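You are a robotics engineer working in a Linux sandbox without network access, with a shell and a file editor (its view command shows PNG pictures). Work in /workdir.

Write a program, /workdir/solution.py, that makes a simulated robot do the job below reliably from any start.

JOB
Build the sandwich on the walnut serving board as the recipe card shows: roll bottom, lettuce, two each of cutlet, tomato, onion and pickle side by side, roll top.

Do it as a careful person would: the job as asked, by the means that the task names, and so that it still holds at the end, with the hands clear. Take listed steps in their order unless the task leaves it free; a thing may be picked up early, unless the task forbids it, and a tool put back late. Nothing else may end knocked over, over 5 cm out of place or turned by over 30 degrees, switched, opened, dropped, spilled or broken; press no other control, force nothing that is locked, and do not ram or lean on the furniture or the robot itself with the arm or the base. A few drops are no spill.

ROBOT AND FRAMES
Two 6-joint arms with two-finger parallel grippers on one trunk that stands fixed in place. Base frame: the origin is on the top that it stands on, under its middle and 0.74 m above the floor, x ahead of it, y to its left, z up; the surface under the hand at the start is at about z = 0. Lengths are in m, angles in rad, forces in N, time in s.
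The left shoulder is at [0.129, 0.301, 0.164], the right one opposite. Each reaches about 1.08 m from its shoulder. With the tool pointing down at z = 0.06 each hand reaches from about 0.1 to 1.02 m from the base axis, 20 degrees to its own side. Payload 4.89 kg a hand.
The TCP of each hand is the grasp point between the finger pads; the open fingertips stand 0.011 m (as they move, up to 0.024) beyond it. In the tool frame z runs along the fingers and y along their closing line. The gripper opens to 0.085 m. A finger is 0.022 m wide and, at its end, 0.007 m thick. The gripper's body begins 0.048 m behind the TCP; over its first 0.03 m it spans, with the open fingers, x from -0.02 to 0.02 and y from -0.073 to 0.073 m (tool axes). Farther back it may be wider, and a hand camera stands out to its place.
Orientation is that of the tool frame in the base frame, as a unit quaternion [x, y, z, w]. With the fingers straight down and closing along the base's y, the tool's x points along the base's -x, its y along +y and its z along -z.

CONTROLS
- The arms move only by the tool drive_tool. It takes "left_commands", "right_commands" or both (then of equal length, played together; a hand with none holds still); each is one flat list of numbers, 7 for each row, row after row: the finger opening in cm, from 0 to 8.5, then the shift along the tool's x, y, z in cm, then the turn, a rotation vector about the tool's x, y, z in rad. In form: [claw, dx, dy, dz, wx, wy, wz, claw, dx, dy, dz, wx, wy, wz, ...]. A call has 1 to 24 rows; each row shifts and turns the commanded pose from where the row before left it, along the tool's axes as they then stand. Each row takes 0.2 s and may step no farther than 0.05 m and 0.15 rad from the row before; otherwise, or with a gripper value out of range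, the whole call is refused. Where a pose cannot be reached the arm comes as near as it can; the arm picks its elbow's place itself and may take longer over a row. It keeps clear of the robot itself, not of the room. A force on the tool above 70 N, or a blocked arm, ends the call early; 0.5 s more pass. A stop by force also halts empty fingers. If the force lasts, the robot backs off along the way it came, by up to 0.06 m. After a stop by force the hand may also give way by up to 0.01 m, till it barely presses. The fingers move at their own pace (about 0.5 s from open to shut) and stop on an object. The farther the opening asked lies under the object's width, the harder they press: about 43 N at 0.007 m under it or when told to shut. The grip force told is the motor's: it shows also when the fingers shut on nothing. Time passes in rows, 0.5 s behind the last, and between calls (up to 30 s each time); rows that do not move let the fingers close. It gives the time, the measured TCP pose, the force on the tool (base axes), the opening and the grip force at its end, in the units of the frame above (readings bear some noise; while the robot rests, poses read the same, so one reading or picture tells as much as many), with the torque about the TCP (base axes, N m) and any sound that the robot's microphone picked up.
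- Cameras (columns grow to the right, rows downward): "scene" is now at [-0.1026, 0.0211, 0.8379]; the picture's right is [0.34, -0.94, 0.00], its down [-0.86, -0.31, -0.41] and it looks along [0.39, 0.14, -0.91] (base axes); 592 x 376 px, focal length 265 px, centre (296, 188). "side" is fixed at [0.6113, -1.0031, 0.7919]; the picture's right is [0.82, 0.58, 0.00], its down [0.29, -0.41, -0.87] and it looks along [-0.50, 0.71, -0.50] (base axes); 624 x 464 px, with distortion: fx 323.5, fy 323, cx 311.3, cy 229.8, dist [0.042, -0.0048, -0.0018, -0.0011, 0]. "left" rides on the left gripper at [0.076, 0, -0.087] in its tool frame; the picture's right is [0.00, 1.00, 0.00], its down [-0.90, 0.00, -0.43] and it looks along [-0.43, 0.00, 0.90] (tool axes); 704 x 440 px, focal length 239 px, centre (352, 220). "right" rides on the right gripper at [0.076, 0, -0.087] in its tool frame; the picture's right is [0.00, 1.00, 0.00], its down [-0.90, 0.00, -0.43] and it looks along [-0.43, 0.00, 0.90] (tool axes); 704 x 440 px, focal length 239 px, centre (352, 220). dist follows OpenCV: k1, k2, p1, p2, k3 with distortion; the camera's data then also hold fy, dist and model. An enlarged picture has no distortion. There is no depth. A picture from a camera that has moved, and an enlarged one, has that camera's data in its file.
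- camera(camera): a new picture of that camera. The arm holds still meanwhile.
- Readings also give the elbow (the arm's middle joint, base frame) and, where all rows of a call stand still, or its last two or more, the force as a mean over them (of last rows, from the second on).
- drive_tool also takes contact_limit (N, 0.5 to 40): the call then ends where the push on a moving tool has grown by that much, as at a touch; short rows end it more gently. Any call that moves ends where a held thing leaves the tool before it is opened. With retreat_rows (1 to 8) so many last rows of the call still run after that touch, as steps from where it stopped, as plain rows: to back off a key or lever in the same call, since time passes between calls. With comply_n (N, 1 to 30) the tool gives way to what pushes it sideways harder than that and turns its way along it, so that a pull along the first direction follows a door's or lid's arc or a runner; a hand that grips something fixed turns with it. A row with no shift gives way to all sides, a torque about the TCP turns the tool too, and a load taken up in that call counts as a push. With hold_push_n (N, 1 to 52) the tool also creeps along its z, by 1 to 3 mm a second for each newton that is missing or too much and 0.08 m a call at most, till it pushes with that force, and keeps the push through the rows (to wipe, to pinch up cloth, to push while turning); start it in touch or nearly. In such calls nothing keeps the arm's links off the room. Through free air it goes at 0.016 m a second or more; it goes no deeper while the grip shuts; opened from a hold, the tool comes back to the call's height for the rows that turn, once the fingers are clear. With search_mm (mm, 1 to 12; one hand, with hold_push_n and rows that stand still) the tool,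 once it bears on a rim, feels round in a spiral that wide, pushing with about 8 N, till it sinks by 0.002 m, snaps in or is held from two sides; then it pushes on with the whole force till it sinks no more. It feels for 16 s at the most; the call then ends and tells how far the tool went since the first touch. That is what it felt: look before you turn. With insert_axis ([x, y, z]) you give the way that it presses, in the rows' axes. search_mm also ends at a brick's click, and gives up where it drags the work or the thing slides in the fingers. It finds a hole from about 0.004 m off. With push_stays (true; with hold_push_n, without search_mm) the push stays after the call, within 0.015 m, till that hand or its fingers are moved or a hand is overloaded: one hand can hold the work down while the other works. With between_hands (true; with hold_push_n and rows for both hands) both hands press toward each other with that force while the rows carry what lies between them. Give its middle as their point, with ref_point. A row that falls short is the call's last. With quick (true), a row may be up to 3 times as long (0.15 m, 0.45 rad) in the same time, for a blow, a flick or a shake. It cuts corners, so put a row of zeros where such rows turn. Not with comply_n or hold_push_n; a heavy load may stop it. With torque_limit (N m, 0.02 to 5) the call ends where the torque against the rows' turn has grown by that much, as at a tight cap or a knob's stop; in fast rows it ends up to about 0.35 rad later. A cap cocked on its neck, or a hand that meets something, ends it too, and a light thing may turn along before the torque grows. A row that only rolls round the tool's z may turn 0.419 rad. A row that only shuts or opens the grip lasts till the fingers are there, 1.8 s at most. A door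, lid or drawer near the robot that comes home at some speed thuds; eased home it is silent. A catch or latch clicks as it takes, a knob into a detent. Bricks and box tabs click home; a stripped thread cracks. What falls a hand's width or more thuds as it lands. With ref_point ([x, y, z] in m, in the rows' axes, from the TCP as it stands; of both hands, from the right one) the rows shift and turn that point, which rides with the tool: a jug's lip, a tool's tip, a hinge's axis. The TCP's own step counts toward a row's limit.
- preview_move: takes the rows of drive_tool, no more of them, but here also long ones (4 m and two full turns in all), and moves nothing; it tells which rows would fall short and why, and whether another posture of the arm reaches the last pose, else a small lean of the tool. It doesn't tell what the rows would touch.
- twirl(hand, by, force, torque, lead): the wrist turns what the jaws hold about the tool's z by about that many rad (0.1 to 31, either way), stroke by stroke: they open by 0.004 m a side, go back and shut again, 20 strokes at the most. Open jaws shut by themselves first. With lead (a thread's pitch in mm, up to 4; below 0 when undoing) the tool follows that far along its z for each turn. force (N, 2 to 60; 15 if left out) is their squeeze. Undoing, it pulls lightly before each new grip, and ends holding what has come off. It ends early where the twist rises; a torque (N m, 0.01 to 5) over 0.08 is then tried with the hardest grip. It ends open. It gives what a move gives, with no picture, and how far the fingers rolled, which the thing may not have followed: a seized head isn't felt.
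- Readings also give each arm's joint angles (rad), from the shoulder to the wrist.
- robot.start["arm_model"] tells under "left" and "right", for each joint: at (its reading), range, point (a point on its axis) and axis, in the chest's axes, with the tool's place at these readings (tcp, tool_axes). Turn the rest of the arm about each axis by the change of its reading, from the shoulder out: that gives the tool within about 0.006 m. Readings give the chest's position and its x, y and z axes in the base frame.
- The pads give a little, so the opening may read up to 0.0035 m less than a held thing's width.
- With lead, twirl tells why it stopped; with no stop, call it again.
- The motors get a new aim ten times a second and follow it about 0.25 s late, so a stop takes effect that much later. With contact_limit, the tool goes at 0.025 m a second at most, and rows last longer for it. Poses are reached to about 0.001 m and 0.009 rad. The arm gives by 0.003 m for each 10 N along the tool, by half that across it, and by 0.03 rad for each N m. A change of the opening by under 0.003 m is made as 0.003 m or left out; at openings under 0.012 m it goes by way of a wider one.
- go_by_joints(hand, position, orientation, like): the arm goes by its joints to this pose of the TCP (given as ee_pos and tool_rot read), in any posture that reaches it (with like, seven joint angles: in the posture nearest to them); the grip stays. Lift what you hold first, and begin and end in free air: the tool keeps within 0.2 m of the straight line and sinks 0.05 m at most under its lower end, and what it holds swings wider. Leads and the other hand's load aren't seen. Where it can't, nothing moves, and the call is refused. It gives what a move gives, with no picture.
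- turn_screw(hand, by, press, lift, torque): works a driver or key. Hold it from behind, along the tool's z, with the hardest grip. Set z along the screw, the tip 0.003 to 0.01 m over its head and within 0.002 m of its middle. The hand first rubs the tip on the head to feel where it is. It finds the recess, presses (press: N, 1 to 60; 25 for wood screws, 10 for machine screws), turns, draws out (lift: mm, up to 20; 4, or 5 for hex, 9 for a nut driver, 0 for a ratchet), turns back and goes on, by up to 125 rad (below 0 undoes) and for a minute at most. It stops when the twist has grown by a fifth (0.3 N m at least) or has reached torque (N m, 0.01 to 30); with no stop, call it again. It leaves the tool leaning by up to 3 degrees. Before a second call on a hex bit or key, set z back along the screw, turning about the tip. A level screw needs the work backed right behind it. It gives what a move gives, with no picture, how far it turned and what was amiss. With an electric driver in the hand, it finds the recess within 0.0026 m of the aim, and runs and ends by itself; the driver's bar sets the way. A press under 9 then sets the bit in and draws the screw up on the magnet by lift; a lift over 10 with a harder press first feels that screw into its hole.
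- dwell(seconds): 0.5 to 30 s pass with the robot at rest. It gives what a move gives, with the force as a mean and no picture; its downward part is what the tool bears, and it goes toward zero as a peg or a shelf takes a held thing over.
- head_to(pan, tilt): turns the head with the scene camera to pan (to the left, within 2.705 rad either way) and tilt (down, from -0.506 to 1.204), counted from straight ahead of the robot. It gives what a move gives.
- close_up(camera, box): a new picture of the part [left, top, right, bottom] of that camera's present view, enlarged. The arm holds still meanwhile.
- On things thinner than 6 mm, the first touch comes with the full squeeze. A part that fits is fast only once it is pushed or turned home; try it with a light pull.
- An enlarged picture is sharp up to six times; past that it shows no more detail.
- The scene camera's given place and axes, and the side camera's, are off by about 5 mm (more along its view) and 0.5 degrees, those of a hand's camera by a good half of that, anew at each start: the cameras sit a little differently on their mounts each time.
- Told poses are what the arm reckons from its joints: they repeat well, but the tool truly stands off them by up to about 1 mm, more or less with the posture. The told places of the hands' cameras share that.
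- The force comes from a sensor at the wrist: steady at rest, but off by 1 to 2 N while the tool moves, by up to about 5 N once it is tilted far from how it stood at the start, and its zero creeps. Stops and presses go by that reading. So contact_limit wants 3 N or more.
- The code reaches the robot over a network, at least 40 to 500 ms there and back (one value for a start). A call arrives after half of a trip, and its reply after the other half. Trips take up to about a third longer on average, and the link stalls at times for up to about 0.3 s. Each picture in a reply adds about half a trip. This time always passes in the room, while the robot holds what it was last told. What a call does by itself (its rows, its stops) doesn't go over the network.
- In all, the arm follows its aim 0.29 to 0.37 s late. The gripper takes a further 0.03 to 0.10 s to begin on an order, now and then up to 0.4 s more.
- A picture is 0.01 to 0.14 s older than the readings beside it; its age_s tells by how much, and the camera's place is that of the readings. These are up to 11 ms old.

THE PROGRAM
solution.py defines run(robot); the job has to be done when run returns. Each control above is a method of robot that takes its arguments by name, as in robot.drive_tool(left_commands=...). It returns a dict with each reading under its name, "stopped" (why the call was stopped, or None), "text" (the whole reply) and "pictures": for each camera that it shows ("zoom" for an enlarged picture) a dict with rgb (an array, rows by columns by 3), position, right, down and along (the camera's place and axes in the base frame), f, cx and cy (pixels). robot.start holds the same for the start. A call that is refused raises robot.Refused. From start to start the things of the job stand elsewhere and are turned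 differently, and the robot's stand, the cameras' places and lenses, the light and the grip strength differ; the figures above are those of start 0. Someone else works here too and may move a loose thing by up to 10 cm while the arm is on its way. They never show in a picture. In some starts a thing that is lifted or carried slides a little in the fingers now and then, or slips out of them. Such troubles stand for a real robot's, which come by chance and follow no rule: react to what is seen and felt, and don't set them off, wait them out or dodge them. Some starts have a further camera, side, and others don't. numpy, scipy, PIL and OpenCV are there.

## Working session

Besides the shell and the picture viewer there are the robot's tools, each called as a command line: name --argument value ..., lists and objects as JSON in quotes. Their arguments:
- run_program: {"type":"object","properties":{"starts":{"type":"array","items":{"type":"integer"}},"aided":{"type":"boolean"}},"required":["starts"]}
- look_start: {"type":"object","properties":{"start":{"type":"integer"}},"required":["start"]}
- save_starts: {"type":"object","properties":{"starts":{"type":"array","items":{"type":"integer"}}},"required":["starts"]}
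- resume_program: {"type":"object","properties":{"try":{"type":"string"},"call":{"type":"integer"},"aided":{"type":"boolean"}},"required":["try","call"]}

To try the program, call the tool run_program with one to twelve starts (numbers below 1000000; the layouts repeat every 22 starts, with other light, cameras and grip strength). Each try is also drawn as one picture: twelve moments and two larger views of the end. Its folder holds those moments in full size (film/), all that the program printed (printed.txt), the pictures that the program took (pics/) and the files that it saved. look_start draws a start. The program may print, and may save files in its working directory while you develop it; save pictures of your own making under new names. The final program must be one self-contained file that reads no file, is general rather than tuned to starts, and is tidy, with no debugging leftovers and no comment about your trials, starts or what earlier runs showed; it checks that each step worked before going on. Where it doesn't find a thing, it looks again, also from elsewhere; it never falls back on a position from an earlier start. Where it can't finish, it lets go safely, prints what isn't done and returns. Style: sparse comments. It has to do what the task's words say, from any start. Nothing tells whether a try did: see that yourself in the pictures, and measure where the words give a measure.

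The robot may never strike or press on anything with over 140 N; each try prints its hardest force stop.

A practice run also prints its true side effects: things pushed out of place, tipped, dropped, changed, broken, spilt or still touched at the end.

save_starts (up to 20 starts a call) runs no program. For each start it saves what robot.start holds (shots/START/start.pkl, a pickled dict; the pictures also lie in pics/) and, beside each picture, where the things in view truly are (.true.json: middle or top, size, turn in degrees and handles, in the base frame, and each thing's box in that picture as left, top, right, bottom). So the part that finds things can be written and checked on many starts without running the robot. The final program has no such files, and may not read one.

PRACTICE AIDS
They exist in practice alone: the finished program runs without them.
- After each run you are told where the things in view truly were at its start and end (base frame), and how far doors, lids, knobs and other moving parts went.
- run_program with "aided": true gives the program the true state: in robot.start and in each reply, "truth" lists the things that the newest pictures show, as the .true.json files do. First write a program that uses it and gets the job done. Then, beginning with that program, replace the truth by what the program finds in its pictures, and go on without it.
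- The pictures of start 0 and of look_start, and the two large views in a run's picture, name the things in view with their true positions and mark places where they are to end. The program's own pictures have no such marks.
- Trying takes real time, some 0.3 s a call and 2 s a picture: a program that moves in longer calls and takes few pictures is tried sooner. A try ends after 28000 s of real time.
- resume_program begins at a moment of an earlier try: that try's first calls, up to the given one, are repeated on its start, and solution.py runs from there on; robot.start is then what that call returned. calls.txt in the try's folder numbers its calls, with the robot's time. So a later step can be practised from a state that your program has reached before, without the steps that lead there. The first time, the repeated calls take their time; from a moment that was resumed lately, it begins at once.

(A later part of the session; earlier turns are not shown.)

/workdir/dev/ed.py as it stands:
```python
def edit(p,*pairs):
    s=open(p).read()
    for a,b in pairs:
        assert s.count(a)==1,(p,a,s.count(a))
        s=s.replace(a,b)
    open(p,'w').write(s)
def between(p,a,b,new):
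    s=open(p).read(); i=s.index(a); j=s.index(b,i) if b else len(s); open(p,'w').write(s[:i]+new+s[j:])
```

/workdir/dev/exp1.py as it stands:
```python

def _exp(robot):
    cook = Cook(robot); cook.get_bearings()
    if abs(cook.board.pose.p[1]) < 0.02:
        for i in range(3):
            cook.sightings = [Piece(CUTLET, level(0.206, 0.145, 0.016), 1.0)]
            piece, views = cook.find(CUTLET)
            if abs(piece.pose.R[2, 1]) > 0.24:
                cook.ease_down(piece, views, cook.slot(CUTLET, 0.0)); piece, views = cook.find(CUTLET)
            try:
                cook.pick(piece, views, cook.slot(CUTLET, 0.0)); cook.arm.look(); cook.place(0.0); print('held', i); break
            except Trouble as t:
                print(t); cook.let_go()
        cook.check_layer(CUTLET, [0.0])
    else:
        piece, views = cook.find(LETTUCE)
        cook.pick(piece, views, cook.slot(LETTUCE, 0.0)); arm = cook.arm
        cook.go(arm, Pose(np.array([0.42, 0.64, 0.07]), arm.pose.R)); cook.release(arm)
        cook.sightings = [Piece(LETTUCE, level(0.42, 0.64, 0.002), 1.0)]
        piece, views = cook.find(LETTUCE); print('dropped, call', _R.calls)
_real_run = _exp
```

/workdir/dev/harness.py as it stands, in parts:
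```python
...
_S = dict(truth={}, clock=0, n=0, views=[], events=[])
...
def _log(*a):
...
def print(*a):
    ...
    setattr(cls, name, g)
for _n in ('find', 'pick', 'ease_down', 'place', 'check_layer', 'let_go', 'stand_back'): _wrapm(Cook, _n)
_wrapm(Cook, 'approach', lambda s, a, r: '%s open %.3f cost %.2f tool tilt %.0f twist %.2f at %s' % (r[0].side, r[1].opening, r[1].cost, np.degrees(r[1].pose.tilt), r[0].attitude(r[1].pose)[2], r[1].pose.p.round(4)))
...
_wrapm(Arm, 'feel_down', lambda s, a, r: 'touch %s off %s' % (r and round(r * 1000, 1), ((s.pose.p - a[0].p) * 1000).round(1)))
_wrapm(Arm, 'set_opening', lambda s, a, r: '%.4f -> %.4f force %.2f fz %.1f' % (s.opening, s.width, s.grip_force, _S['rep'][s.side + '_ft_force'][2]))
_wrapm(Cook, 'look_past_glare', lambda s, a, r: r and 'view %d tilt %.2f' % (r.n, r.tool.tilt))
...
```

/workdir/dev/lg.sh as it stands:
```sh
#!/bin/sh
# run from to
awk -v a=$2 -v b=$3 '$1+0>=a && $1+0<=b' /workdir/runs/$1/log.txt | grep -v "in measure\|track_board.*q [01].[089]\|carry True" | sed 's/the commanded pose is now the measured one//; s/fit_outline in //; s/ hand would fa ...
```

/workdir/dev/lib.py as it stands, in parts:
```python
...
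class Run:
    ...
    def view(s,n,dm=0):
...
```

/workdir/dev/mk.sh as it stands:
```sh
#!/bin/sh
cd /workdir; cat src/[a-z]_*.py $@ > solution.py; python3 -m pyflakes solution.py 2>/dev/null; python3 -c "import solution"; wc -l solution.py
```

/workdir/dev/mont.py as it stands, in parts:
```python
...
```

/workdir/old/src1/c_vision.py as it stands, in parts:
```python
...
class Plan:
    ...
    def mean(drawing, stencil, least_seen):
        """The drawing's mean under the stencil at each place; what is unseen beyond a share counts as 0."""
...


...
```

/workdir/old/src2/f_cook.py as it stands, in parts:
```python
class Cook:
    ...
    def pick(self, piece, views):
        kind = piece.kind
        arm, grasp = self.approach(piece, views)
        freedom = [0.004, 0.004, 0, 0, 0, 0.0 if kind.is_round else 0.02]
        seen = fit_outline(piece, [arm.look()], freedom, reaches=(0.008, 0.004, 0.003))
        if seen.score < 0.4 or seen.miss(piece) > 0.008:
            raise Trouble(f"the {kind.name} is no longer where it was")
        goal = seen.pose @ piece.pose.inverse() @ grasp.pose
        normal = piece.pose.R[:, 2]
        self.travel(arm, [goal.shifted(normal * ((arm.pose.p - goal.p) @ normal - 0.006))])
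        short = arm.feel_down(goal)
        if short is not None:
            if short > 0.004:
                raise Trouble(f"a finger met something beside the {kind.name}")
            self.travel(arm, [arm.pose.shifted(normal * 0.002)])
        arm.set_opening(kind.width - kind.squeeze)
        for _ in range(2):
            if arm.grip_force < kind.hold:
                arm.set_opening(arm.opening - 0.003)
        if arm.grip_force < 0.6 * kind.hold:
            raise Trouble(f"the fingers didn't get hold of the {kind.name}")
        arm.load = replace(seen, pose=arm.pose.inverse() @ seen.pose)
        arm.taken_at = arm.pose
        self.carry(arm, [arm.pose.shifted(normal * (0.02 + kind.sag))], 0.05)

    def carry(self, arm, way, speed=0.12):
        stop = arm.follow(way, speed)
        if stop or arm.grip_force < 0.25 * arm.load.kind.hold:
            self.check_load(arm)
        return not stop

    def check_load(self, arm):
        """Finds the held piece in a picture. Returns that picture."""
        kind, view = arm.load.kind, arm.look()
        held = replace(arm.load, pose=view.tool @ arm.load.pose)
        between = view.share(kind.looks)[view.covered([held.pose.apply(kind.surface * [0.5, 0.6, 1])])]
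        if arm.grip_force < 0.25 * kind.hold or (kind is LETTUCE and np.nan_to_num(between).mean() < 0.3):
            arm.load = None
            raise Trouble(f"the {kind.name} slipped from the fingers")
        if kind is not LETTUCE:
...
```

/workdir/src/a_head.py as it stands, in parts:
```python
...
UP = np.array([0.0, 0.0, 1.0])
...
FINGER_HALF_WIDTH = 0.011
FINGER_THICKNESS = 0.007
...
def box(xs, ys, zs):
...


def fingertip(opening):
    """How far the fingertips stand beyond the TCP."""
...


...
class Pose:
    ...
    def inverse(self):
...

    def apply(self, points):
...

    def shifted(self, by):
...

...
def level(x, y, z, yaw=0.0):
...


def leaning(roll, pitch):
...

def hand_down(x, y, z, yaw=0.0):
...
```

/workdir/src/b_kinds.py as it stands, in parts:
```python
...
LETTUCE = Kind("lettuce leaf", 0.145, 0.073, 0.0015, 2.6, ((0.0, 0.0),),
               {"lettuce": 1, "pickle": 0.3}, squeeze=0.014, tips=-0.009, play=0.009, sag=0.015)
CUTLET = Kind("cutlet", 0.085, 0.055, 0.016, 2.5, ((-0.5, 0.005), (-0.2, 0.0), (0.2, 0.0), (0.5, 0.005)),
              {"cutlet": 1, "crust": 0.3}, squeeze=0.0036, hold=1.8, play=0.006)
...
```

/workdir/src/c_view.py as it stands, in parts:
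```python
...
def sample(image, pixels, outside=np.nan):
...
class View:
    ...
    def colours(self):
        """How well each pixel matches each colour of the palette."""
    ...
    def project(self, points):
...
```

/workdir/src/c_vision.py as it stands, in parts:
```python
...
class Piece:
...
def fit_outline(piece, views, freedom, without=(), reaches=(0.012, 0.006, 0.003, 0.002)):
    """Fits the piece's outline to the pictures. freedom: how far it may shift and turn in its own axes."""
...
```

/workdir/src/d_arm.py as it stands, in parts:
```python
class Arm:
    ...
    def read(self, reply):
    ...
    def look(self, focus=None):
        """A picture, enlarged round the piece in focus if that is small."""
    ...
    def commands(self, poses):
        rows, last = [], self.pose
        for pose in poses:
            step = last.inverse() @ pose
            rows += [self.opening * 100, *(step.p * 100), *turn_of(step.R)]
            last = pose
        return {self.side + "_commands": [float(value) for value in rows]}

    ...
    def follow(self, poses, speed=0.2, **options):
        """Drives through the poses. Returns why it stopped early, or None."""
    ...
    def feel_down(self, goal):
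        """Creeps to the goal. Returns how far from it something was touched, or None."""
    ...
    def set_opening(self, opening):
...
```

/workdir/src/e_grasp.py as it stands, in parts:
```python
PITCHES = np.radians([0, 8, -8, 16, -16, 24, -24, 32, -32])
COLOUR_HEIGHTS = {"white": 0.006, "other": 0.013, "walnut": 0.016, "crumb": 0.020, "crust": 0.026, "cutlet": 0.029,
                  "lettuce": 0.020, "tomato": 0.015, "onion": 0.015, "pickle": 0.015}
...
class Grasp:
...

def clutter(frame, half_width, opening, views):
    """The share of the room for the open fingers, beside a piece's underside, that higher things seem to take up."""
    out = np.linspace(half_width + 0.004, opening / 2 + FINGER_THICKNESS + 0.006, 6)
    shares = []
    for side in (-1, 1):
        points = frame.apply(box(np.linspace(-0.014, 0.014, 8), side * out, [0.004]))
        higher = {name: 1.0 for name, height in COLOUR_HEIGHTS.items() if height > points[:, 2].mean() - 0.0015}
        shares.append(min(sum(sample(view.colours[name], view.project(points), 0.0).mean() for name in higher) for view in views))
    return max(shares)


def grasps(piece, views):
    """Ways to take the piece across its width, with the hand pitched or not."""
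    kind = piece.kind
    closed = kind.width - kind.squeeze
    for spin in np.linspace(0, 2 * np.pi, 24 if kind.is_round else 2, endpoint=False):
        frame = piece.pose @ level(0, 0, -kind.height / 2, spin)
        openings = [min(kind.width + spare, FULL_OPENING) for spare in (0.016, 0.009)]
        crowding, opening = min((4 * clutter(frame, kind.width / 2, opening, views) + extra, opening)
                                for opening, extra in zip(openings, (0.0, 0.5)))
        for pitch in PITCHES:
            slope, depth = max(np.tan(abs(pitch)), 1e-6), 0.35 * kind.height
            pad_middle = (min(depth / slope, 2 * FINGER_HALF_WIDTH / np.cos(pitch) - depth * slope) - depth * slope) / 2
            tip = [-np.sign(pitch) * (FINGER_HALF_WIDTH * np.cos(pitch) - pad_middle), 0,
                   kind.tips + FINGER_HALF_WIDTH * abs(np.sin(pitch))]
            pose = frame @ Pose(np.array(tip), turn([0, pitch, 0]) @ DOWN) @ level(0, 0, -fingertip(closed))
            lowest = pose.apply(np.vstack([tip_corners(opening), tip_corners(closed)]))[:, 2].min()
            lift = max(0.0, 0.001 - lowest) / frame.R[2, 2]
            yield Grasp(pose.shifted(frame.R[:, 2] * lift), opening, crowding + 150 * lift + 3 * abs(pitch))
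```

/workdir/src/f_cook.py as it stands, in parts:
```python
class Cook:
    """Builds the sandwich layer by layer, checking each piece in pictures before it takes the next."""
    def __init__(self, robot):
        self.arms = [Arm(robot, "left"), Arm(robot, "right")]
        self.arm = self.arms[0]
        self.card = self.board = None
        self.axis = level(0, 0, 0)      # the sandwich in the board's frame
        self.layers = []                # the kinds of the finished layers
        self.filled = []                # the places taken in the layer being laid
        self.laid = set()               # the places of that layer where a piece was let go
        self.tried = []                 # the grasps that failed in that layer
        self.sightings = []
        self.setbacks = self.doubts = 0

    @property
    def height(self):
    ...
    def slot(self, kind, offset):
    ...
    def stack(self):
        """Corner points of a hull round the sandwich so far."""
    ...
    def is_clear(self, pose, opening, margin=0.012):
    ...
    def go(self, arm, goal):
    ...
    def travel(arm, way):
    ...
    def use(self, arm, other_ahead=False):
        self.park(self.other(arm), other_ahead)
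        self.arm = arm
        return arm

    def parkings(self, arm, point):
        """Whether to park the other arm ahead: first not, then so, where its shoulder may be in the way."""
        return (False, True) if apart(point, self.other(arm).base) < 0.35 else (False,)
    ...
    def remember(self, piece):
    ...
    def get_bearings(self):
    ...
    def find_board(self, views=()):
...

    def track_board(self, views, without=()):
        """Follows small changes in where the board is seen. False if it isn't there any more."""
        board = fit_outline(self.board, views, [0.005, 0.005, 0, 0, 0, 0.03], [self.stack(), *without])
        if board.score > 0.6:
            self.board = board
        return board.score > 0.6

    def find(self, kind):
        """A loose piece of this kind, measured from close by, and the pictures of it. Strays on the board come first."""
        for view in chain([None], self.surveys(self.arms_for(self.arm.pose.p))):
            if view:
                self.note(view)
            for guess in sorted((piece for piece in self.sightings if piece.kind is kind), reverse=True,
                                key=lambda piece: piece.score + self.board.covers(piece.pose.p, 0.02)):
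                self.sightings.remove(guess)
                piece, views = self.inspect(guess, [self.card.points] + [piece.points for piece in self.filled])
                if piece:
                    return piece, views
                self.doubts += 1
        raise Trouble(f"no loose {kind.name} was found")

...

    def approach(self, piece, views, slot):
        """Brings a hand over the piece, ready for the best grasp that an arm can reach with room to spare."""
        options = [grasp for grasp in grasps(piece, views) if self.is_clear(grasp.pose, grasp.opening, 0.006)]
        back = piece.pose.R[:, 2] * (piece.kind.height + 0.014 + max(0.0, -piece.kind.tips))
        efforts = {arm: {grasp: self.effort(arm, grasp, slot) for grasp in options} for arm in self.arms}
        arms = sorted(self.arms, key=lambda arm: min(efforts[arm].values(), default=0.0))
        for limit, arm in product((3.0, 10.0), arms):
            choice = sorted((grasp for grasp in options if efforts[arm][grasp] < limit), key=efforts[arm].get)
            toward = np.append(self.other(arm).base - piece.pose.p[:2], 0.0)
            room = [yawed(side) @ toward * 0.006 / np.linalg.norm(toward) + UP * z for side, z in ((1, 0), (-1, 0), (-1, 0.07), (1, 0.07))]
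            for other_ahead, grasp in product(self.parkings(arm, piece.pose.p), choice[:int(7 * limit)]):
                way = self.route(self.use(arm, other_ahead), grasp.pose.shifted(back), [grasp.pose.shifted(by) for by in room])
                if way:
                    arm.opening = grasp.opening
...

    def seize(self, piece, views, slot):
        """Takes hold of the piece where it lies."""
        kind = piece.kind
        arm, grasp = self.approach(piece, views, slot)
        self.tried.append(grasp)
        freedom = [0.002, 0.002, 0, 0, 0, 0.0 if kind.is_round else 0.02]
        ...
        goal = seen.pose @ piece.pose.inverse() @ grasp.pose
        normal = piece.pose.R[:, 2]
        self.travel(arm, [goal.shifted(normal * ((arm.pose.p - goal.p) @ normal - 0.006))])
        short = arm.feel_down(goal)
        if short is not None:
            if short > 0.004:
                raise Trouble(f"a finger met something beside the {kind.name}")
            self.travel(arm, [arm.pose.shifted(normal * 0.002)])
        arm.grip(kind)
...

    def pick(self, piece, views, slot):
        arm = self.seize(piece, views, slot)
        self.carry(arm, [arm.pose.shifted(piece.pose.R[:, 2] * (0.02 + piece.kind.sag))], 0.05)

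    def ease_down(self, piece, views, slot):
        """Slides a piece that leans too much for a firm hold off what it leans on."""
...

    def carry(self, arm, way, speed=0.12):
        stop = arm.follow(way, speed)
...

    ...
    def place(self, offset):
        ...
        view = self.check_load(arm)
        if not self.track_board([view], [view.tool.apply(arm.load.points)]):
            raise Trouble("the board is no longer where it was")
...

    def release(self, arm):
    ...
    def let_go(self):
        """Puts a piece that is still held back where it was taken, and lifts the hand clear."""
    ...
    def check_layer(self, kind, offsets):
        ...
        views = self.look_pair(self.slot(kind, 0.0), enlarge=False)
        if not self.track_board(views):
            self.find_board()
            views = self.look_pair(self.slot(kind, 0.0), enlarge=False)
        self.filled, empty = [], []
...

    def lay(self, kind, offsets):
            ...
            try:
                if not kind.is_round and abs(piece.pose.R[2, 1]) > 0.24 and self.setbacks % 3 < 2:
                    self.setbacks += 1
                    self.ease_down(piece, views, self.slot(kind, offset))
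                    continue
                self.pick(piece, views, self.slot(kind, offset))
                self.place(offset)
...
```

View /workdir/dev/m1.png

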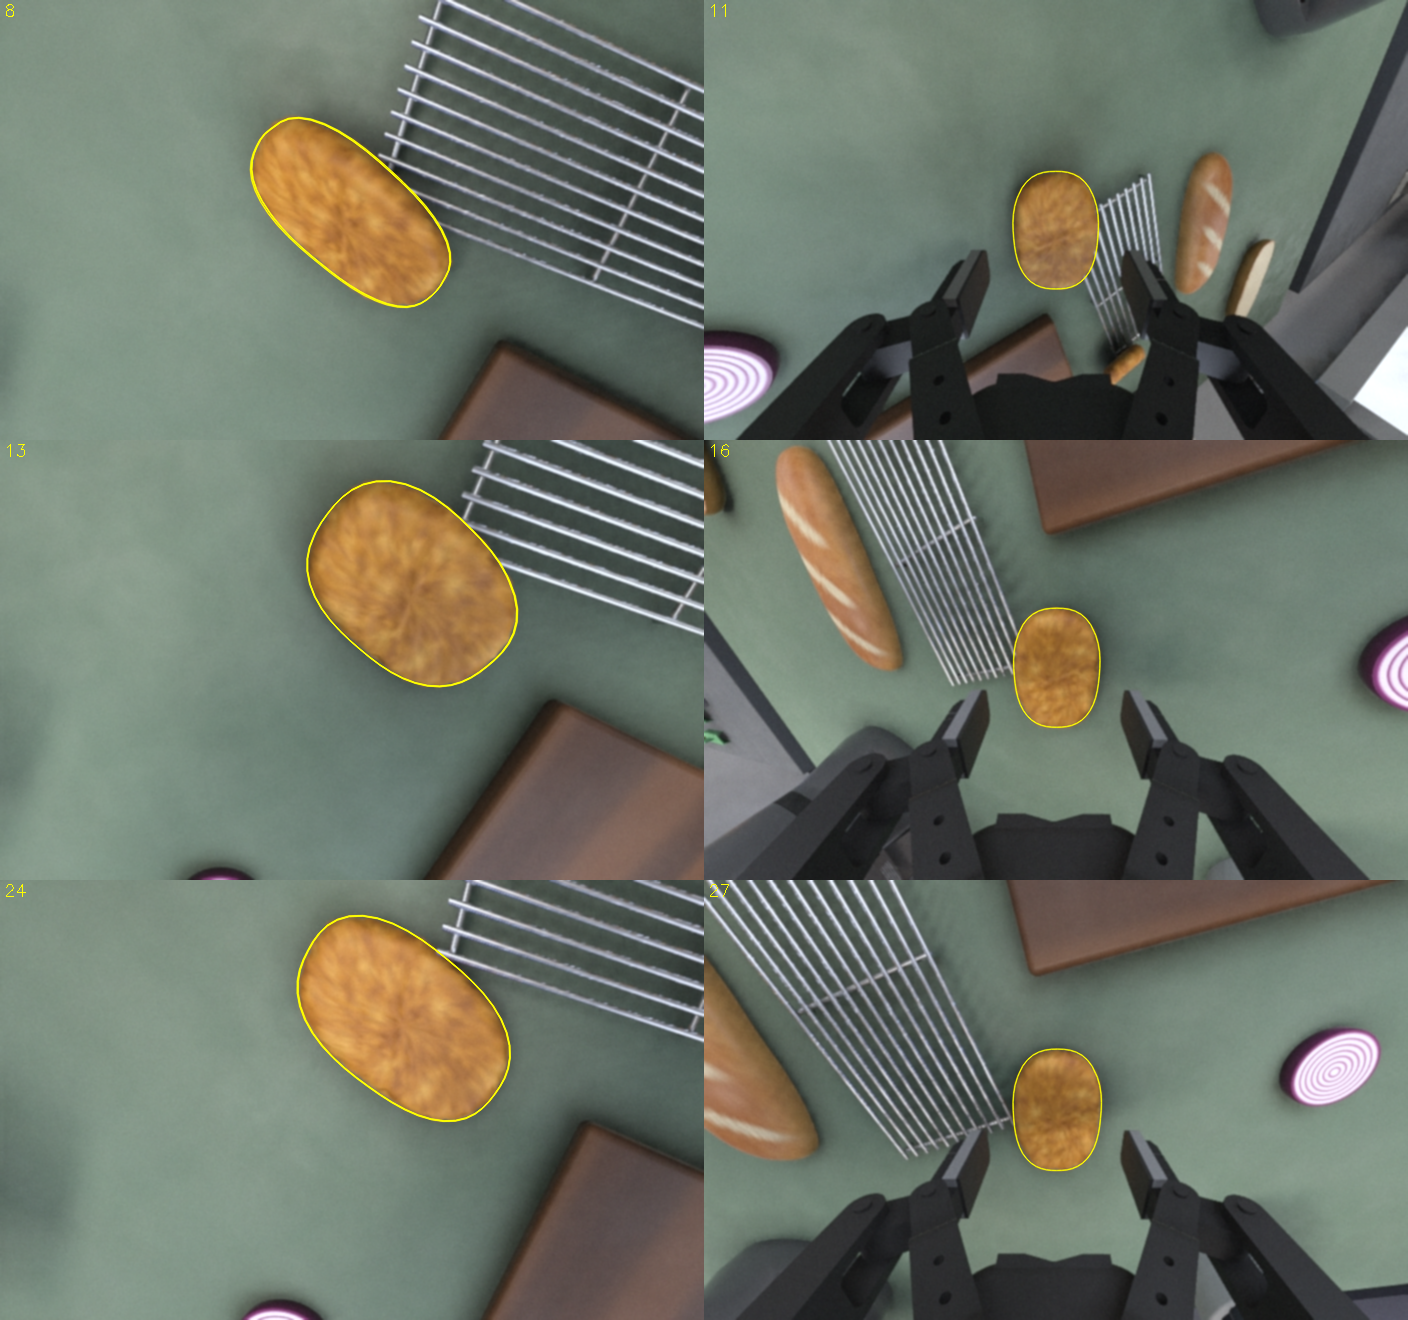

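```bash
cd /workdir; cp -r src old/src3; cat > /tmp/e.py <<'EOF'
exec(open('dev/ed.py').read())
between('src/e_grasp.py','def clutter(','def grasps(','''def clutter(frame, xs, ys, views):
    """The share of this patch of the frame's floor that higher things seem to take up."""
    points = frame.apply(box(np.linspace(*xs, 8), np.linspace(*ys, 8), [0.004]))
    higher = [name for name, height in COLOUR_HEIGHTS.items() if height > points[:, 2].mean() - 0.0015]
    return min(sum(sample(view.colours[name], view.project(points), 0.0).mean() for name in higher) for view in views)


def crowding(frame, kind, opening, views):
    """How little room the open fingers have beside a piece's underside."""
    out = np.array([kind.width / 2 + 0.004, opening / 2 + FINGER_THICKNESS + 0.006])
    return 4 * max(clutter(frame, (-0.014, 0.014), side * out, views) for side in (-1, 1))


''')
edit('src/e_grasp.py',('''        crowding, opening = min((4 * clutter(frame, kind.width / 2, opening, views) + extra, opening)
                                for opening, extra in zip(openings, (0.0, 0.5)))''','''        cost, opening = min((crowding(frame, kind, opening, views) + extra, opening)
                            for opening, extra in zip(openings, (0.0, 0.5)))'''),
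('''opening, crowding + 150 * lift + 3 * abs(pitch))
''','''opening, cost + 150 * lift + 3 * abs(pitch))


def shoves(piece, views):
    """Places beside the piece from which the nearly shut fingers can push it to free ground."""
    opening, ground = 0.014, max(0.0, piece.points[:, 2].min())
    for spin in np.linspace(0, 2 * np.pi, 12 if piece.kind.is_round else 4, endpoint=False):
        frame = level(*piece.pose.p[:2], ground, piece.pose.yaw + spin)
        half_x, half_y, _ = np.abs(frame.inverse().apply(piece.points)).max(axis=0)
        behind = clutter(frame, (-half_x - 0.03, -half_x - 0.004), (-0.017, 0.017), views)
        ahead = clutter(frame, (half_x + 0.004, half_x + SHOVE), (-half_y - 0.01, half_y + 0.01), views)
        for flip, pitch in product((0, np.pi), PITCHES[:5]):
            tip = level(-half_x - 0.017, 0, 0.003 + FINGER_HALF_WIDTH * abs(np.sin(pitch)), flip) @ leaning(0, pitch)
            pose = frame @ tip @ hand_down(0, 0, fingertip(opening))
            yield Grasp(pose, opening, 6 * behind + 3 * ahead + 3 * abs(pitch))
'''),
('PITCHES = np','SHOVE = 0.048\nPITCHES = np'))
edit('src/f_cook.py',
('''    def approach(self, piece, views, slot):
        """Brings a hand over the piece, ready for the best grasp that an arm can reach with room to spare."""
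        options = [grasp for grasp in grasps(piece, views) if self.is_clear(grasp.pose, grasp.opening, 0.006)]
        back = piece.pose.R[:, 2] * (piece.kind.height + 0.014 + max(0.0, -piece.kind.tips))
''','''    def approach(self, piece, options, back, slot):
        """Brings a hand to so far back from the best of the grasps that an arm can reach with room to spare."""
        options = [grasp for grasp in options if self.is_clear(grasp.pose, grasp.opening, 0.006)]
'''),
('''    def seize(self, piece, views, slot):
        """Takes hold of the piece where it lies."""
        kind = piece.kind
        arm, grasp = self.approach(piece, views, slot)
''','''    def pick(self, piece, views, slot):
        kind, normal = piece.kind, piece.pose.R[:, 2]
        arm, grasp = self.approach(piece, grasps(piece, views), normal * (kind.height + 0.014 + max(0.0, -kind.tips)), slot)
'''),
('''        normal = piece.pose.R[:, 2]
        self.travel(arm, [goal''','''        self.travel(arm, [goal'''),
('''            if short > 0.004:
''','''            if short > 0.004:
                self.hemmed_in = True
'''),
('''        self.setbacks = self.doubts = 0

''','''        self.hemmed_in = False          # whether something kept the fingers from the last piece
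        self.setbacks = self.doubts = 0

'''))
between('src/f_cook.py','''        return arm

    def pick(self, piece, views, slot):
        arm = self.seize''','    def carry(','''        self.carry(arm, [arm.pose.shifted(normal * (0.02 + kind.sag))], 0.05)

    def shove(self, piece, views, slot):
        """Pushes a piece gently away from what it leans on or lies against."""
        arm, start = self.approach(piece, shoves(piece, views), UP * (0.03 + piece.kind.height), slot)
        self.tried.append(start)
        self.travel(arm, [start.pose.shifted(UP * 0.024)])
        shift = (piece.pose.p - start.pose.apply([0, 0, fingertip(start.opening)])) * [1, 1, 0]
        shift *= SHOVE / np.linalg.norm(shift)
        if (arm.feel_down(start.pose) or 0.0) < 0.004:
            arm.follow([arm.pose.shifted(shift)], 0.02, contact_limit=4.0)
            arm.follow([arm.pose.shifted(-0.1 * shift)], 0.05)
        self.release(arm)
        self.remember(replace(piece, pose=piece.pose.shifted(0.7 * shift)))

''')
edit('src/f_cook.py',('''                if not kind.is_round and abs(piece.pose.R[2, 1]) > 0.24 and self.setbacks % 3 < 2:
                    self.setbacks += 1
                    self.ease_down(piece, views, self.slot(kind, offset))
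                    continue
''','''                if self.hemmed_in or (not kind.is_round and abs(piece.pose.R[2, 1]) > 0.24 and self.setbacks % 3 < 2):
                    self.setbacks, self.hemmed_in = self.setbacks + 1, False
                    self.shove(piece, views, self.slot(kind, offset))
                    continue
'''))
edit('dev/harness.py',("'ease_down'","'shove'"))
edit('dev/exp1.py',("""            cook.sightings = [Piece(CUTLET, level(0.206, 0.145, 0.016), 1.0)]
            piece, views = cook.find(CUTLET)
            if abs(piece.pose.R[2, 1]) > 0.24:
                cook.ease_down(""","""            if i == 0: cook.sightings = [Piece(CUTLET, level(0.206, 0.145, 0.016), 1.0)]
            piece, views = cook.find(CUTLET)
            if abs(piece.pose.R[2, 1]) > 0.24 or cook.hemmed_in:
                cook.hemmed_in = False; cook.shove("""),("print(t); cook.let_go()","print(t); cook.let_go(); cook.remember(piece)"))
EOF
python3 /tmp/e.py && dev/mk.sh dev/harness.py dev/exp1.py; rm -f log.txt
```

```text
1355 solution.py
```

run_program --starts '[64,86,42]' --aided true

```text
start 64: the program ran to its end; ended at 99 s after 61 calls; force stops 0; side effects: none; picture: runs/015_start64/film.png
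truly, at the start (base frame, m): roll bottom middle [0.478, 0.448, 0.01], turned 172.0 degrees; lettuce leaf middle [0.501, -0.287, 0.019], its own corners [[0.454, -0.242, 0.017], [0.495, -0.35, 0.018], [0.546, -0.331, 0.018], [0.507, -0.222, 0.017]], 100% lying open; fried cutlet middle [0.206, 0.145, 0.017], turned -102.0 degrees; fried cutlet middle [0.409, 0.182, 0.02], turned -80.0 degrees; tomato slice middle [0.245, -0.283, 0.011], turned 57.0 degrees; tomato slice middle [0.465, -0.005, 0.005], turned 175.0 degrees; red onion slice middle [0.198, -0.035, 0.005], turned -173.0 degrees; red onion slice middle [0.368, -0.465, 0.005], turned 64.0 degrees; pickle chip middle [0.089, -0.233, 0.005], turned -47.0 degrees; pickle chip middle [0.216, -0.386, 0.011], turned 135.0 degrees; roll top middle [0.302, 0.315, 0.013], turned -4.0 degrees; walnut serving board middle [0.35, 0.0, 0.008], turned -90.0 degrees; recipe card middle [0.627, 0.032, 0.133], turned -96.0 degrees
truly, at the end (base frame, m): roll bottom middle [0.478, 0.448, 0.01], turned 172.0 degrees; lettuce leaf middle [0.501, -0.287, 0.019], its own corners [[0.454, -0.242, 0.017], [0.495, -0.35, 0.018], [0.546, -0.331, 0.018], [0.507, -0.222, 0.017]], 100% lying open; fried cutlet middle [0.349, 0.009, 0.024], turned -179.0 degrees; fried cutlet middle [0.409, 0.182, 0.02], turned -81.0 degrees; tomato slice middle [0.245, -0.283, 0.011], turned 57.0 degrees; tomato slice middle [0.465, -0.005, 0.005], turned 175.0 degrees; red onion slice middle [0.198, -0.035, 0.005], turned -173.0 degrees; red onion slice middle [0.368, -0.465, 0.005], turned 64.0 degrees; pickle chip middle [0.089, -0.233, 0.005], turned -47.0 degrees; pickle chip middle [0.216, -0.386, 0.011], turned 135.0 degrees; roll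 top middle [0.302, 0.315, 0.013], turned -4.0 degrees; walnut serving board middle [0.35, 0.0, 0.008], turned -90.0 degrees; recipe card middle [0.627, 0.032, 0.133], turned -96.0 degrees; small draining rack middle [0.301, 0.213, 0.007], turned -86.0 degrees; upturned relish dish middle [0.501, -0.287, 0.01], turned -70.0 degrees; white prep mat middle [0.29, -0.275, 0.003], turned -90.0 degrees
94 held 0

start 86: the program ran to its end; ended at 92 s after 61 calls; force stops 0; side effects: none; picture: runs/015_start86/film.png
truly, at the start (base frame, m): roll bottom middle [0.479, 0.448, 0.01], turned 172.0 degrees; lettuce leaf middle [0.501, -0.287, 0.019], its own corners [[0.454, -0.242, 0.017], [0.495, -0.35, 0.018], [0.546, -0.331, 0.018], [0.507, -0.222, 0.017]], 100% lying open; fried cutlet middle [0.206, 0.145, 0.017], turned -102.0 degrees; fried cutlet middle [0.409, 0.182, 0.02], turned -80.0 degrees; tomato slice middle [0.245, -0.283, 0.011], turned 57.0 degrees; tomato slice middle [0.465, -0.005, 0.005], turned 175.0 degrees; red onion slice middle [0.198, -0.035, 0.005], turned -173.0 degrees; red onion slice middle [0.368, -0.465, 0.005], turned 64.0 degrees; pickle chip middle [0.089, -0.233, 0.005], turned -47.0 degrees; pickle chip middle [0.216, -0.386, 0.011], turned 135.0 degrees; roll top middle [0.302, 0.315, 0.013], turned -4.0 degrees; walnut serving board middle [0.35, 0.0, 0.008], turned -90.0 degrees; recipe card middle [0.627, 0.031, 0.133], turned -96.0 degrees; white prep mat middle [0.29, -0.275, 0.003], turned -90.0 degrees
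truly, at the end (base frame, m): roll bottom middle [0.479, 0.448, 0.01], turned 172.0 degrees; lettuce leaf middle [0.501, -0.287, 0.019], its own corners [[0.454, -0.242, 0.017], [0.495, -0.35, 0.018], [0.546, -0.331, 0.018], [0.507, -0.222, 0.017]], 100% lying open; fried cutlet middle [0.349, 0.006, 0.024], turned -178.0 degrees; fried cutlet middle [0.409, 0.182, 0.02], turned -81.0 degrees; tomato slice middle [0.245, -0.283, 0.011], turned 57.0 degrees; tomato slice middle [0.465, -0.005, 0.005], turned 175.0 degrees; red onion slice middle [0.198, -0.035, 0.005], turned -173.0 degrees; red onion slice middle [0.368, -0.465, 0.005], turned 64.0 degrees; pickle chip middle [0.089, -0.233, 0.005], turned -47.0 degrees; pickle chip middle [0.216, -0.386, 0.011], turned 135.0 degrees; roll top middle [0.302, 0.315, 0.013], turned -4.0 degrees; walnut serving board middle [0.35, 0.0, 0.008], turned -90.0 degrees; recipe card middle [0.627, 0.031, 0.133], turned -96.0 degrees; small draining rack middle [0.301, 0.212, 0.007], turned -86.0 degrees; upturned relish dish middle [0.501, -0.288, 0.01], turned -70.0 degrees; white prep mat middle [0.29, -0.275, 0.003], turned -90.0 degrees
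88 held 0

start 42: the program ran to its end; ended at 101 s after 59 calls; force stops 0; side effects: none; picture: runs/015_start42/film.png
truly, at the start (base frame, m): roll bottom middle [0.479, 0.448, 0.01], turned 172.0 degrees; lettuce leaf middle [0.501, -0.287, 0.019], its own corners [[0.454, -0.242, 0.017], [0.495, -0.35, 0.018], [0.546, -0.331, 0.018], [0.507, -0.222, 0.017]], 100% lying open; fried cutlet middle [0.206, 0.145, 0.017], turned -102.0 degrees; fried cutlet middle [0.409, 0.182, 0.02], turned -80.0 degrees; tomato slice middle [0.245, -0.283, 0.011], turned 57.0 degrees; tomato slice middle [0.465, -0.005, 0.005], turned 175.0 degrees; red onion slice middle [0.198, -0.035, 0.005], turned -173.0 degrees; red onion slice middle [0.368, -0.465, 0.005], turned 64.0 degrees; pickle chip middle [0.089, -0.233, 0.005], turned -47.0 degrees; pickle chip middle [0.216, -0.386, 0.011], turned 135.0 degrees; roll top middle [0.302, 0.315, 0.013], turned -4.0 degrees; walnut serving board middle [0.35, 0.0, 0.008], turned -90.0 degrees; recipe card middle [0.627, 0.031, 0.133], turned -96.0 degrees; white prep mat middle [0.29, -0.275, 0.003], turned -90.0 degrees
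truly, at the end (base frame, m): roll bottom middle [0.479, 0.448, 0.01], turned 172.0 degrees; lettuce leaf middle [0.501, -0.287, 0.019], its own corners [[0.454, -0.242, 0.017], [0.495, -0.35, 0.018], [0.546, -0.331, 0.018], [0.507, -0.222, 0.017]], 100% lying open; fried cutlet middle [0.35, 0.003, 0.024], turned -178.0 degrees; fried cutlet middle [0.409, 0.182, 0.02], turned -82.0 degrees; tomato slice middle [0.245, -0.283, 0.011], turned 57.0 degrees; tomato slice middle [0.465, -0.005, 0.005], turned 175.0 degrees; red onion slice middle [0.198, -0.035, 0.005], turned -173.0 degrees; red onion slice middle [0.368, -0.465, 0.005], turned 64.0 degrees; pickle chip middle [0.089, -0.233, 0.005], turned -47.0 degrees; pickle chip middle [0.216, -0.386, 0.011], turned 135.0 degrees; roll top middle [0.302, 0.315, 0.013], turned -4.0 degrees; walnut serving board middle [0.35, 0.0, 0.008], turned -90.0 degrees; white prep mat middle [0.29, -0.275, 0.003], turned -90.0 degrees; recipe card middle [0.627, 0.031, 0.133], turned -96.0 degrees; small draining rack middle [0.301, 0.214, 0.007], turned -87.0 degrees
96 held 0
```

```bash
cd /workdir; for s in 64 86 42; do dev/lg.sh 015_start$s 35 170 200; echo; done; python3 dev/lib.py 015_start64 8 13 15 16
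```

```text
  37.2    measure in inspect [6, 4] serving board [350.   1.   8.] yaw 90 tilt 0.0 q 1.00 | err [-0.3  0.6  0. ] dyaw -0.1 true tilt 0
  37.2 find call 19 cutlet
  43.5    measure in inspect [10, 8] cutlet [206. 145.  16.] yaw 166 tilt 27.9 q 1.00 | err [ 0.2 -0.1 -0.6] dyaw -2.0 true tilt 27
  43.5 shove call 26   
  48.7    approach left open 0.014 cost 0.22 tool tilt 0 twist 0.32 at [0.2639 0.1305 0.0276]
  54.5    feel_down touch None off [ 0.3 -0.3  0.4]
  60.7    set_opening 0.0240 -> 0.0242 force 0.10 fz 0.1
  62.5 find call 34 cutlet
  67.9    measure in inspect [14, 12] cutlet [164. 145.   8.] yaw -4 tilt 0.0 q 1.00 | err [0.7 0.2 0. ] dyaw -2.1 true tilt 0
  67.9 pick call 41   
  73.3    approach left open 0.071 cost 0.22 tool tilt 0 twist 0.67 at [0.1637 0.1452 0.0232]
  73.3    pick [15] cutlet [164. 144.   8.] yaw -4 tilt 0.0 q 1.00 | err [ 0.6 -0.5  0. ] dyaw -1.8 true tilt 0
  79.2    feel_down touch None off [ 0.5 -0.6  0.1]
  80.4    set_opening 0.0514 -> 0.0523 force 2.90 fz 0.2
  82.0 place call 49 
  86.7    check_load [17] cutlet [349.   1.  43.] yaw -90 tilt 4.0 q 1.00 | err [-0.1  0.  -0.5] dyaw -1.5 true tilt 0
  91.5    feel_down touch None off [-0.5 -0.  -0.5]
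  92.7    set_opening 0.0710 -> 0.0714 force 0.00 fz -0.1
  94.4 PRINT held 0
  94.4 check_layer call 56 cutlet 
  99.1    check_layer [18, 19] cutlet [349.   9.  24.] yaw 89 tilt 1.8 q 1.00 | err [ 0.3 -0.  -0.1] dyaw -1.5 true tilt 0
  99.1    check_layer empty [0.0] misses []
  99.1 real 85 cpu 13 calls 61

  35.4    measure in inspect [4, 6] serving board [348.  -1.   8.] yaw 90 tilt 0.0 q 1.00 | err [-2.1 -1.3  0. ] dyaw 0.1 true tilt 0
  35.4 find call 19 cutlet
  40.7    measure in inspect [8, 10] cutlet [205. 144.  17.] yaw 166 tilt 27.3 q 1.00 | err [-1.4 -1.   0.4] dyaw -1.8 true tilt 27
  40.7 shove call 26   
  45.5    approach left open 0.014 cost 0.51 tool tilt 0 twist 0.33 at [0.2624 0.1299 0.0276]
  51.1    feel_down touch None off [ 1.  -0.5  0.2]
  57.2    set_opening 0.0240 -> 0.0236 force 0.20 fz 1.0
  58.9 find call 34 cutlet
  63.7    measure in inspect [14, 12] cutlet [148. 129.   8.] yaw 160 tilt 0.0 q 1.00 | err [-0.7 -0.4  0. ] dyaw -1.0 true tilt 0
  63.7 pick call 41   
  68.6    approach left open 0.071 cost 0.25 tool tilt 0 twist 0.47 at [0.1483 0.1286 0.0232]
  68.6    pick [15] cutlet [150. 129.   8.] yaw 160 tilt 0.0 q 1.00 | err [ 0.5 -0.2  0. ] dyaw -0.6 true tilt 0
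  74.3    feel_down touch None off [ 0.5 -0.4 -0.1]
  75.5    set_opening 0.0514 -> 0.0528 force 2.10 fz 1.1
  77.0 place call 49 
  80.8    check_load [17] cutlet [347.  -0.  44.] yaw 90 tilt 4.0 q 1.00 | err [-0.9 -0.1 -0. ] dyaw -1.2 true tilt 0
  85.3    feel_down touch None off [ 0.6  0.2 -0.4]
  86.4    set_opening 0.0710 -> 0.0711 force 0.10 fz 0.6
  88.0 PRINT held 0
  88.0 check_layer call 56 cutlet 
  92.1    check_layer [18, 19] cutlet [348.   4.  23.] yaw 91 tilt 2.3 q 1.00 | err [-1.2 -1.6 -0.7] dyaw -1.5 true tilt 0
  92.1    check_layer empty [] misses [5.5]
  92.1 real 84 cpu 13 calls 61

  37.6    measure in inspect [3, 4] serving board [350.   3.   8.] yaw 90 tilt 0.0 q 1.00 | err [0.3 3.3 0. ] dyaw 0.1 true tilt 0
  37.6 find call 17 cutlet
  43.7    measure in inspect [8, 6] cutlet [207. 147.  16.] yaw 166 tilt 28.5 q 1.00 | err [ 0.5  1.6 -0.5] dyaw -1.6 true tilt 27
  43.7 shove call 24   
  49.0    approach left open 0.014 cost 0.62 tool tilt 0 twist 0.32 at [0.2644 0.1325 0.0276]
  54.9    feel_down touch None off [-0.4 -0.2 -0.1]
  61.2    set_opening 0.0240 -> 0.0239 force 0.10 fz -0.3
  63.0 find call 32 cutlet
  68.5    measure in inspect [12, 10] cutlet [163. 147.   8.] yaw 176 tilt 0.0 q 1.00 | err [1.2 1.9 0. ] dyaw -1.4 true tilt 0
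  68.5 pick call 39   
  74.0    approach left open 0.071 cost 0.17 tool tilt 0 twist 0.66 at [0.1632 0.1469 0.0232]
  74.0    pick [13] cutlet [163. 145.   8.] yaw 176 tilt 0.0 q 1.00 | err [ 0.9 -0.   0. ] dyaw -0.9 true tilt 0
  80.2    feel_down touch None off [-0.9 -0.5  0.6]
  81.5    set_opening 0.0514 -> 0.0527 force 3.70 fz 0.7
  83.3 place call 47 
  88.0    check_load [15] cutlet [350.   5.  42.] yaw 89 tilt 3.5 q 1.00 | err [ 0.7  0.7 -1. ] dyaw -1.7 true tilt 0
  93.0    feel_down touch None off [0.2 0.5 0.4]
  94.2    set_opening 0.0710 -> 0.0713 force 0.10 fz 0.3
  96.1 PRINT held 0
  96.1 check_layer call 54 cutlet 
 100.6    check_layer [16, 17] cutlet [351.   5.  25.] yaw 91 tilt 0.7 q 1.00 | err [0.6 2.  0.7] dyaw -0.8 true tilt 0
 100.6    check_layer empty [] misses [2.4]
 100.6 real 86 cpu 13 calls 59
```

View /workdir/dev/m1.png

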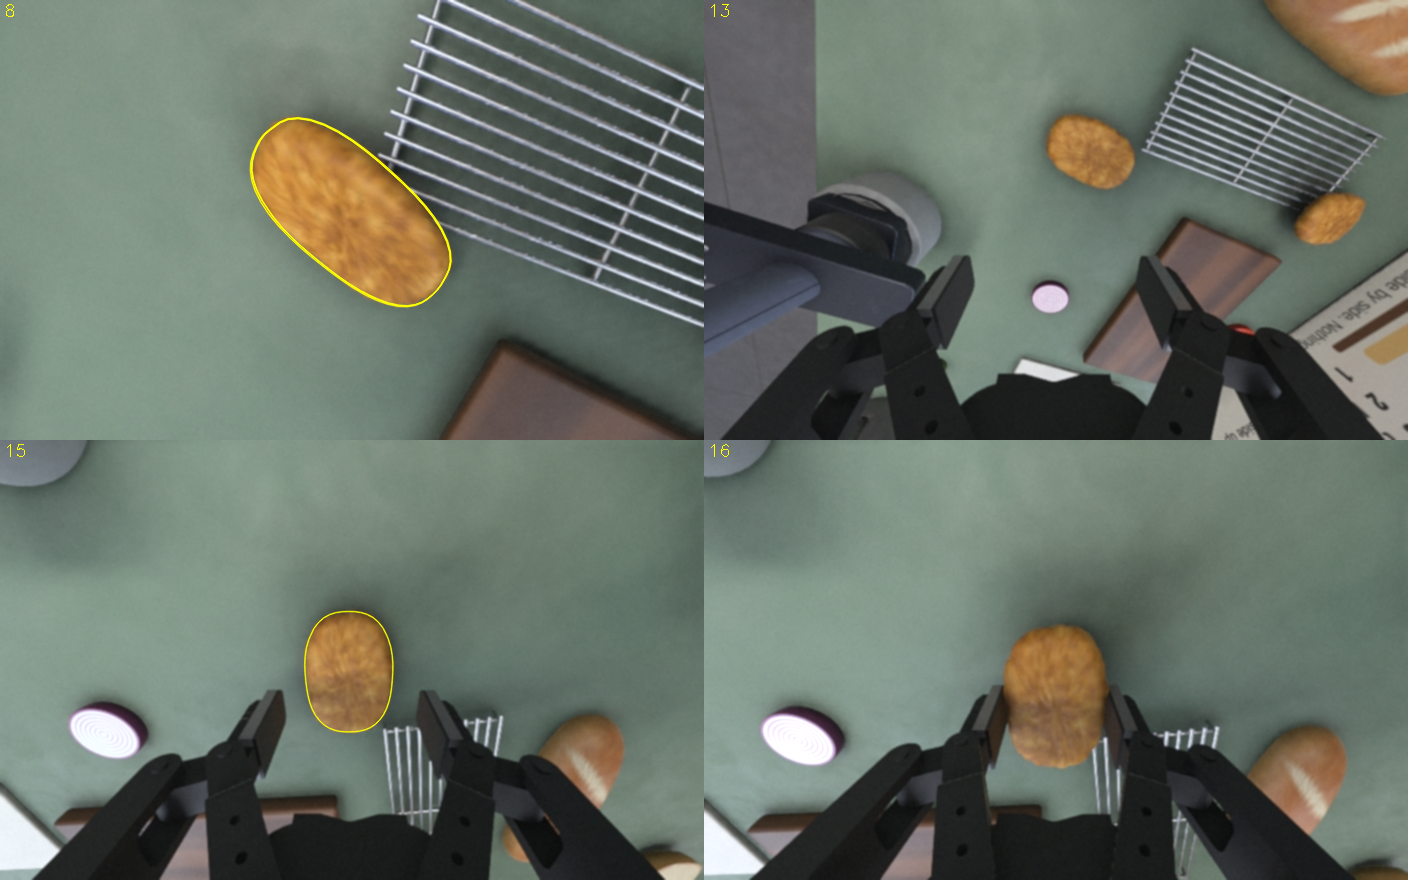

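```bash
cd /workdir; grep track_board runs/015_*/log.txt | cut -c1-200; echo; grep -h "track_board" runs/012_*/log.txt | sed 's/.*err \[//; s/\].*dyaw/ /; s/true.*//' | awk '{e=sqrt($1*$1+$2*$2); h[int(e)]++} END{for(k in h) print k, h[k]}' | sort -n; python3 dev/lib.py 015_start64 17 18
```

```text
runs/015_start42/log.txt:  88.0    fit_outline in track_board [15] serving board [351.   2.   8.] yaw 90 tilt 0.0 q 1.00 | err [0.7 2.4 0. ] dyaw 0.1 true tilt 0
runs/015_start42/log.txt: 100.6    fit_outline in track_board [16, 17] serving board [350.   3.   8.] yaw 90 tilt 0.0 q 1.00 | err [-0.1  3.   0. ] dyaw 0.1 true tilt 0
runs/015_start64/log.txt:  86.7    fit_outline in track_board [17] serving board [349.   9.   8.] yaw 90 tilt 0.0 q 0.91 | err [-0.6  8.7  0. ] dyaw -0.2 true tilt 0
runs/015_start64/log.txt:  99.1    fit_outline in track_board [18, 19] serving board [350.   1.   8.] yaw 90 tilt 0.0 q 1.00 | err [-0.4  0.6  0. ] dyaw -0.2 true tilt 0
runs/015_start86/log.txt:  80.8    fit_outline in track_board [17] serving board [348.   5.   8.] yaw 90 tilt 0.0 q 1.00 | err [-1.7  5.5  0. ] dyaw 0.1 true tilt 0
runs/015_start86/log.txt:  92.1    fit_outline in track_board [18, 19] serving board [348.  -1.   8.] yaw 90 tilt 0.0 q 1.00 | err [-1.7 -1.   0. ] dyaw 0.1 true tilt 0

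0 84
1 142
2 33
3 1
4 1
6 2
7 3
```

View /workdir/dev/m1.png

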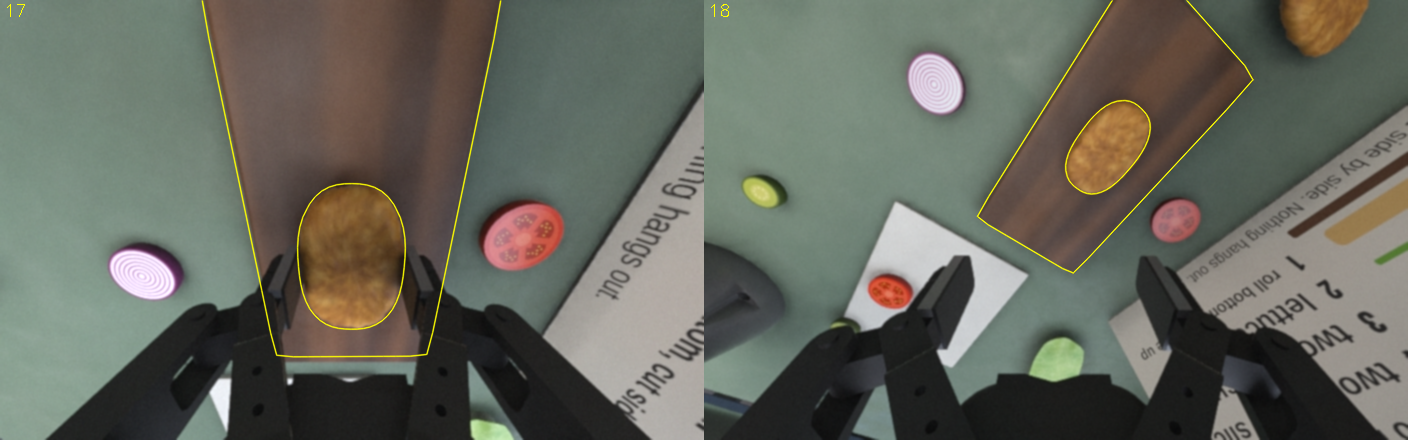

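```bash
cd /workdir; cat > /tmp/e.py <<'EOF'
exec(open('dev/ed.py').read())
between('src/f_cook.py','    def track_board(','    def find(self','''    def see_board(self, views, without=()):
        """The board as these pictures show it, or None if it isn't where it was."""
        board = fit_outline(self.board, views, [0.005, 0.005, 0, 0, 0, 0.03], [self.stack(), *without])
        return board if board.score > 0.6 else None

''')
edit('src/f_cook.py',('if not self.track_board([view], [view.tool','if not self.see_board([view], [view.tool'),
('''        if not self.track_board(views):
            self.find_board()
''','''        board = self.see_board(views)
        if board:
            self.board = board
        else:
            self.find_board()
'''))
EOF
python3 /tmp/e.py; sed -i 's/track_board/see_board/' dev/lg.sh
cat > dev/exp2.py <<'EOF'

def _gather(arm, opening, push):
    openings = np.linspace(arm.opening, opening, 1 + int((arm.opening - opening) / 0.0031))
    rows = []
    for a, b in zip(openings, openings[1:]):
        rows += [b * 100, 0, 0, -(fingertip(b) - fingertip(a)) * 100, 0, 0, 0]
        rows += [b * 100, 0, 0, 0, 0, 0, 0]
    for i in range(0, len(rows), 7 * 8):
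        rep = arm.robot.drive_tool(**{arm.side + '_commands': [float(x) for x in rows[i:i + 56]]}, **(dict(hold_push_n=push) if push else {}))
        arm.read(rep); arm.opening = rows[i:i + 56][-7] / 100
        _log('gather', arm.opening, arm.width, arm.grip_force, rep[arm.side + '_ft_force'], 'tip z', arm.pose.p[2] - fingertip(arm.width))
    arm.opening = opening

def _exp(robot):
    cook = Cook(robot); cook.get_bearings()
    piece, views = cook.find(LETTUCE)
    cook.pick(piece, views, cook.slot(LETTUCE, 0.0)); arm = cook.arm
    cook.go(arm, Pose(np.array([0.42, 0.64, 0.07]), arm.pose.R)); cook.release(arm)
    cook.sightings = [Piece(LETTUCE, level(0.42, 0.64, 0.002), 1.0)]
    for closed, push in ((0.050, 0), (0.035, 3.0), (0.02, 5.0)):
        piece, views = cook.find(LETTUCE); print('dropped, call', _R.calls)
        yaw = piece.pose.yaw
        goal = min((hand_down(*piece.pose.p[:2], fingertip(0.083) - 0.004, yaw + f) for f in (0, np.pi)), key=arm.strain)
        arm.opening = 0.083
        cook.go(arm, goal.shifted(UP * 0.012))
        arm.feel_down(goal)
        _log('tip z', arm.pose.p[2] - fingertip(arm.width))
        _gather(arm, closed, push); v = arm.look(); _log('view', v.n)
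        _log(arm.follow([arm.pose.shifted(UP * 0.05)], 0.05)); v = arm.look(); _log('view', v.n, arm.grip_force, [t for t in _S['truth'] if 'lettuce' in t['name']])
        _log(arm.follow([arm.pose.shifted(np.array([-0.1, 0, 0])), arm.pose], 0.12)); v = arm.look(); _log('view', v.n)
        arm.follow([arm.pose.shifted(UP * -0.047)], 0.03)
        arm.set_opening(0.085); cook.release(arm); cook.remember(piece)
    cook.find(LETTUCE)
_real_run = _exp
EOF
dev/mk.sh dev/harness.py dev/exp2.py; rm -f log.txt
```

```text
1369 solution.py
```

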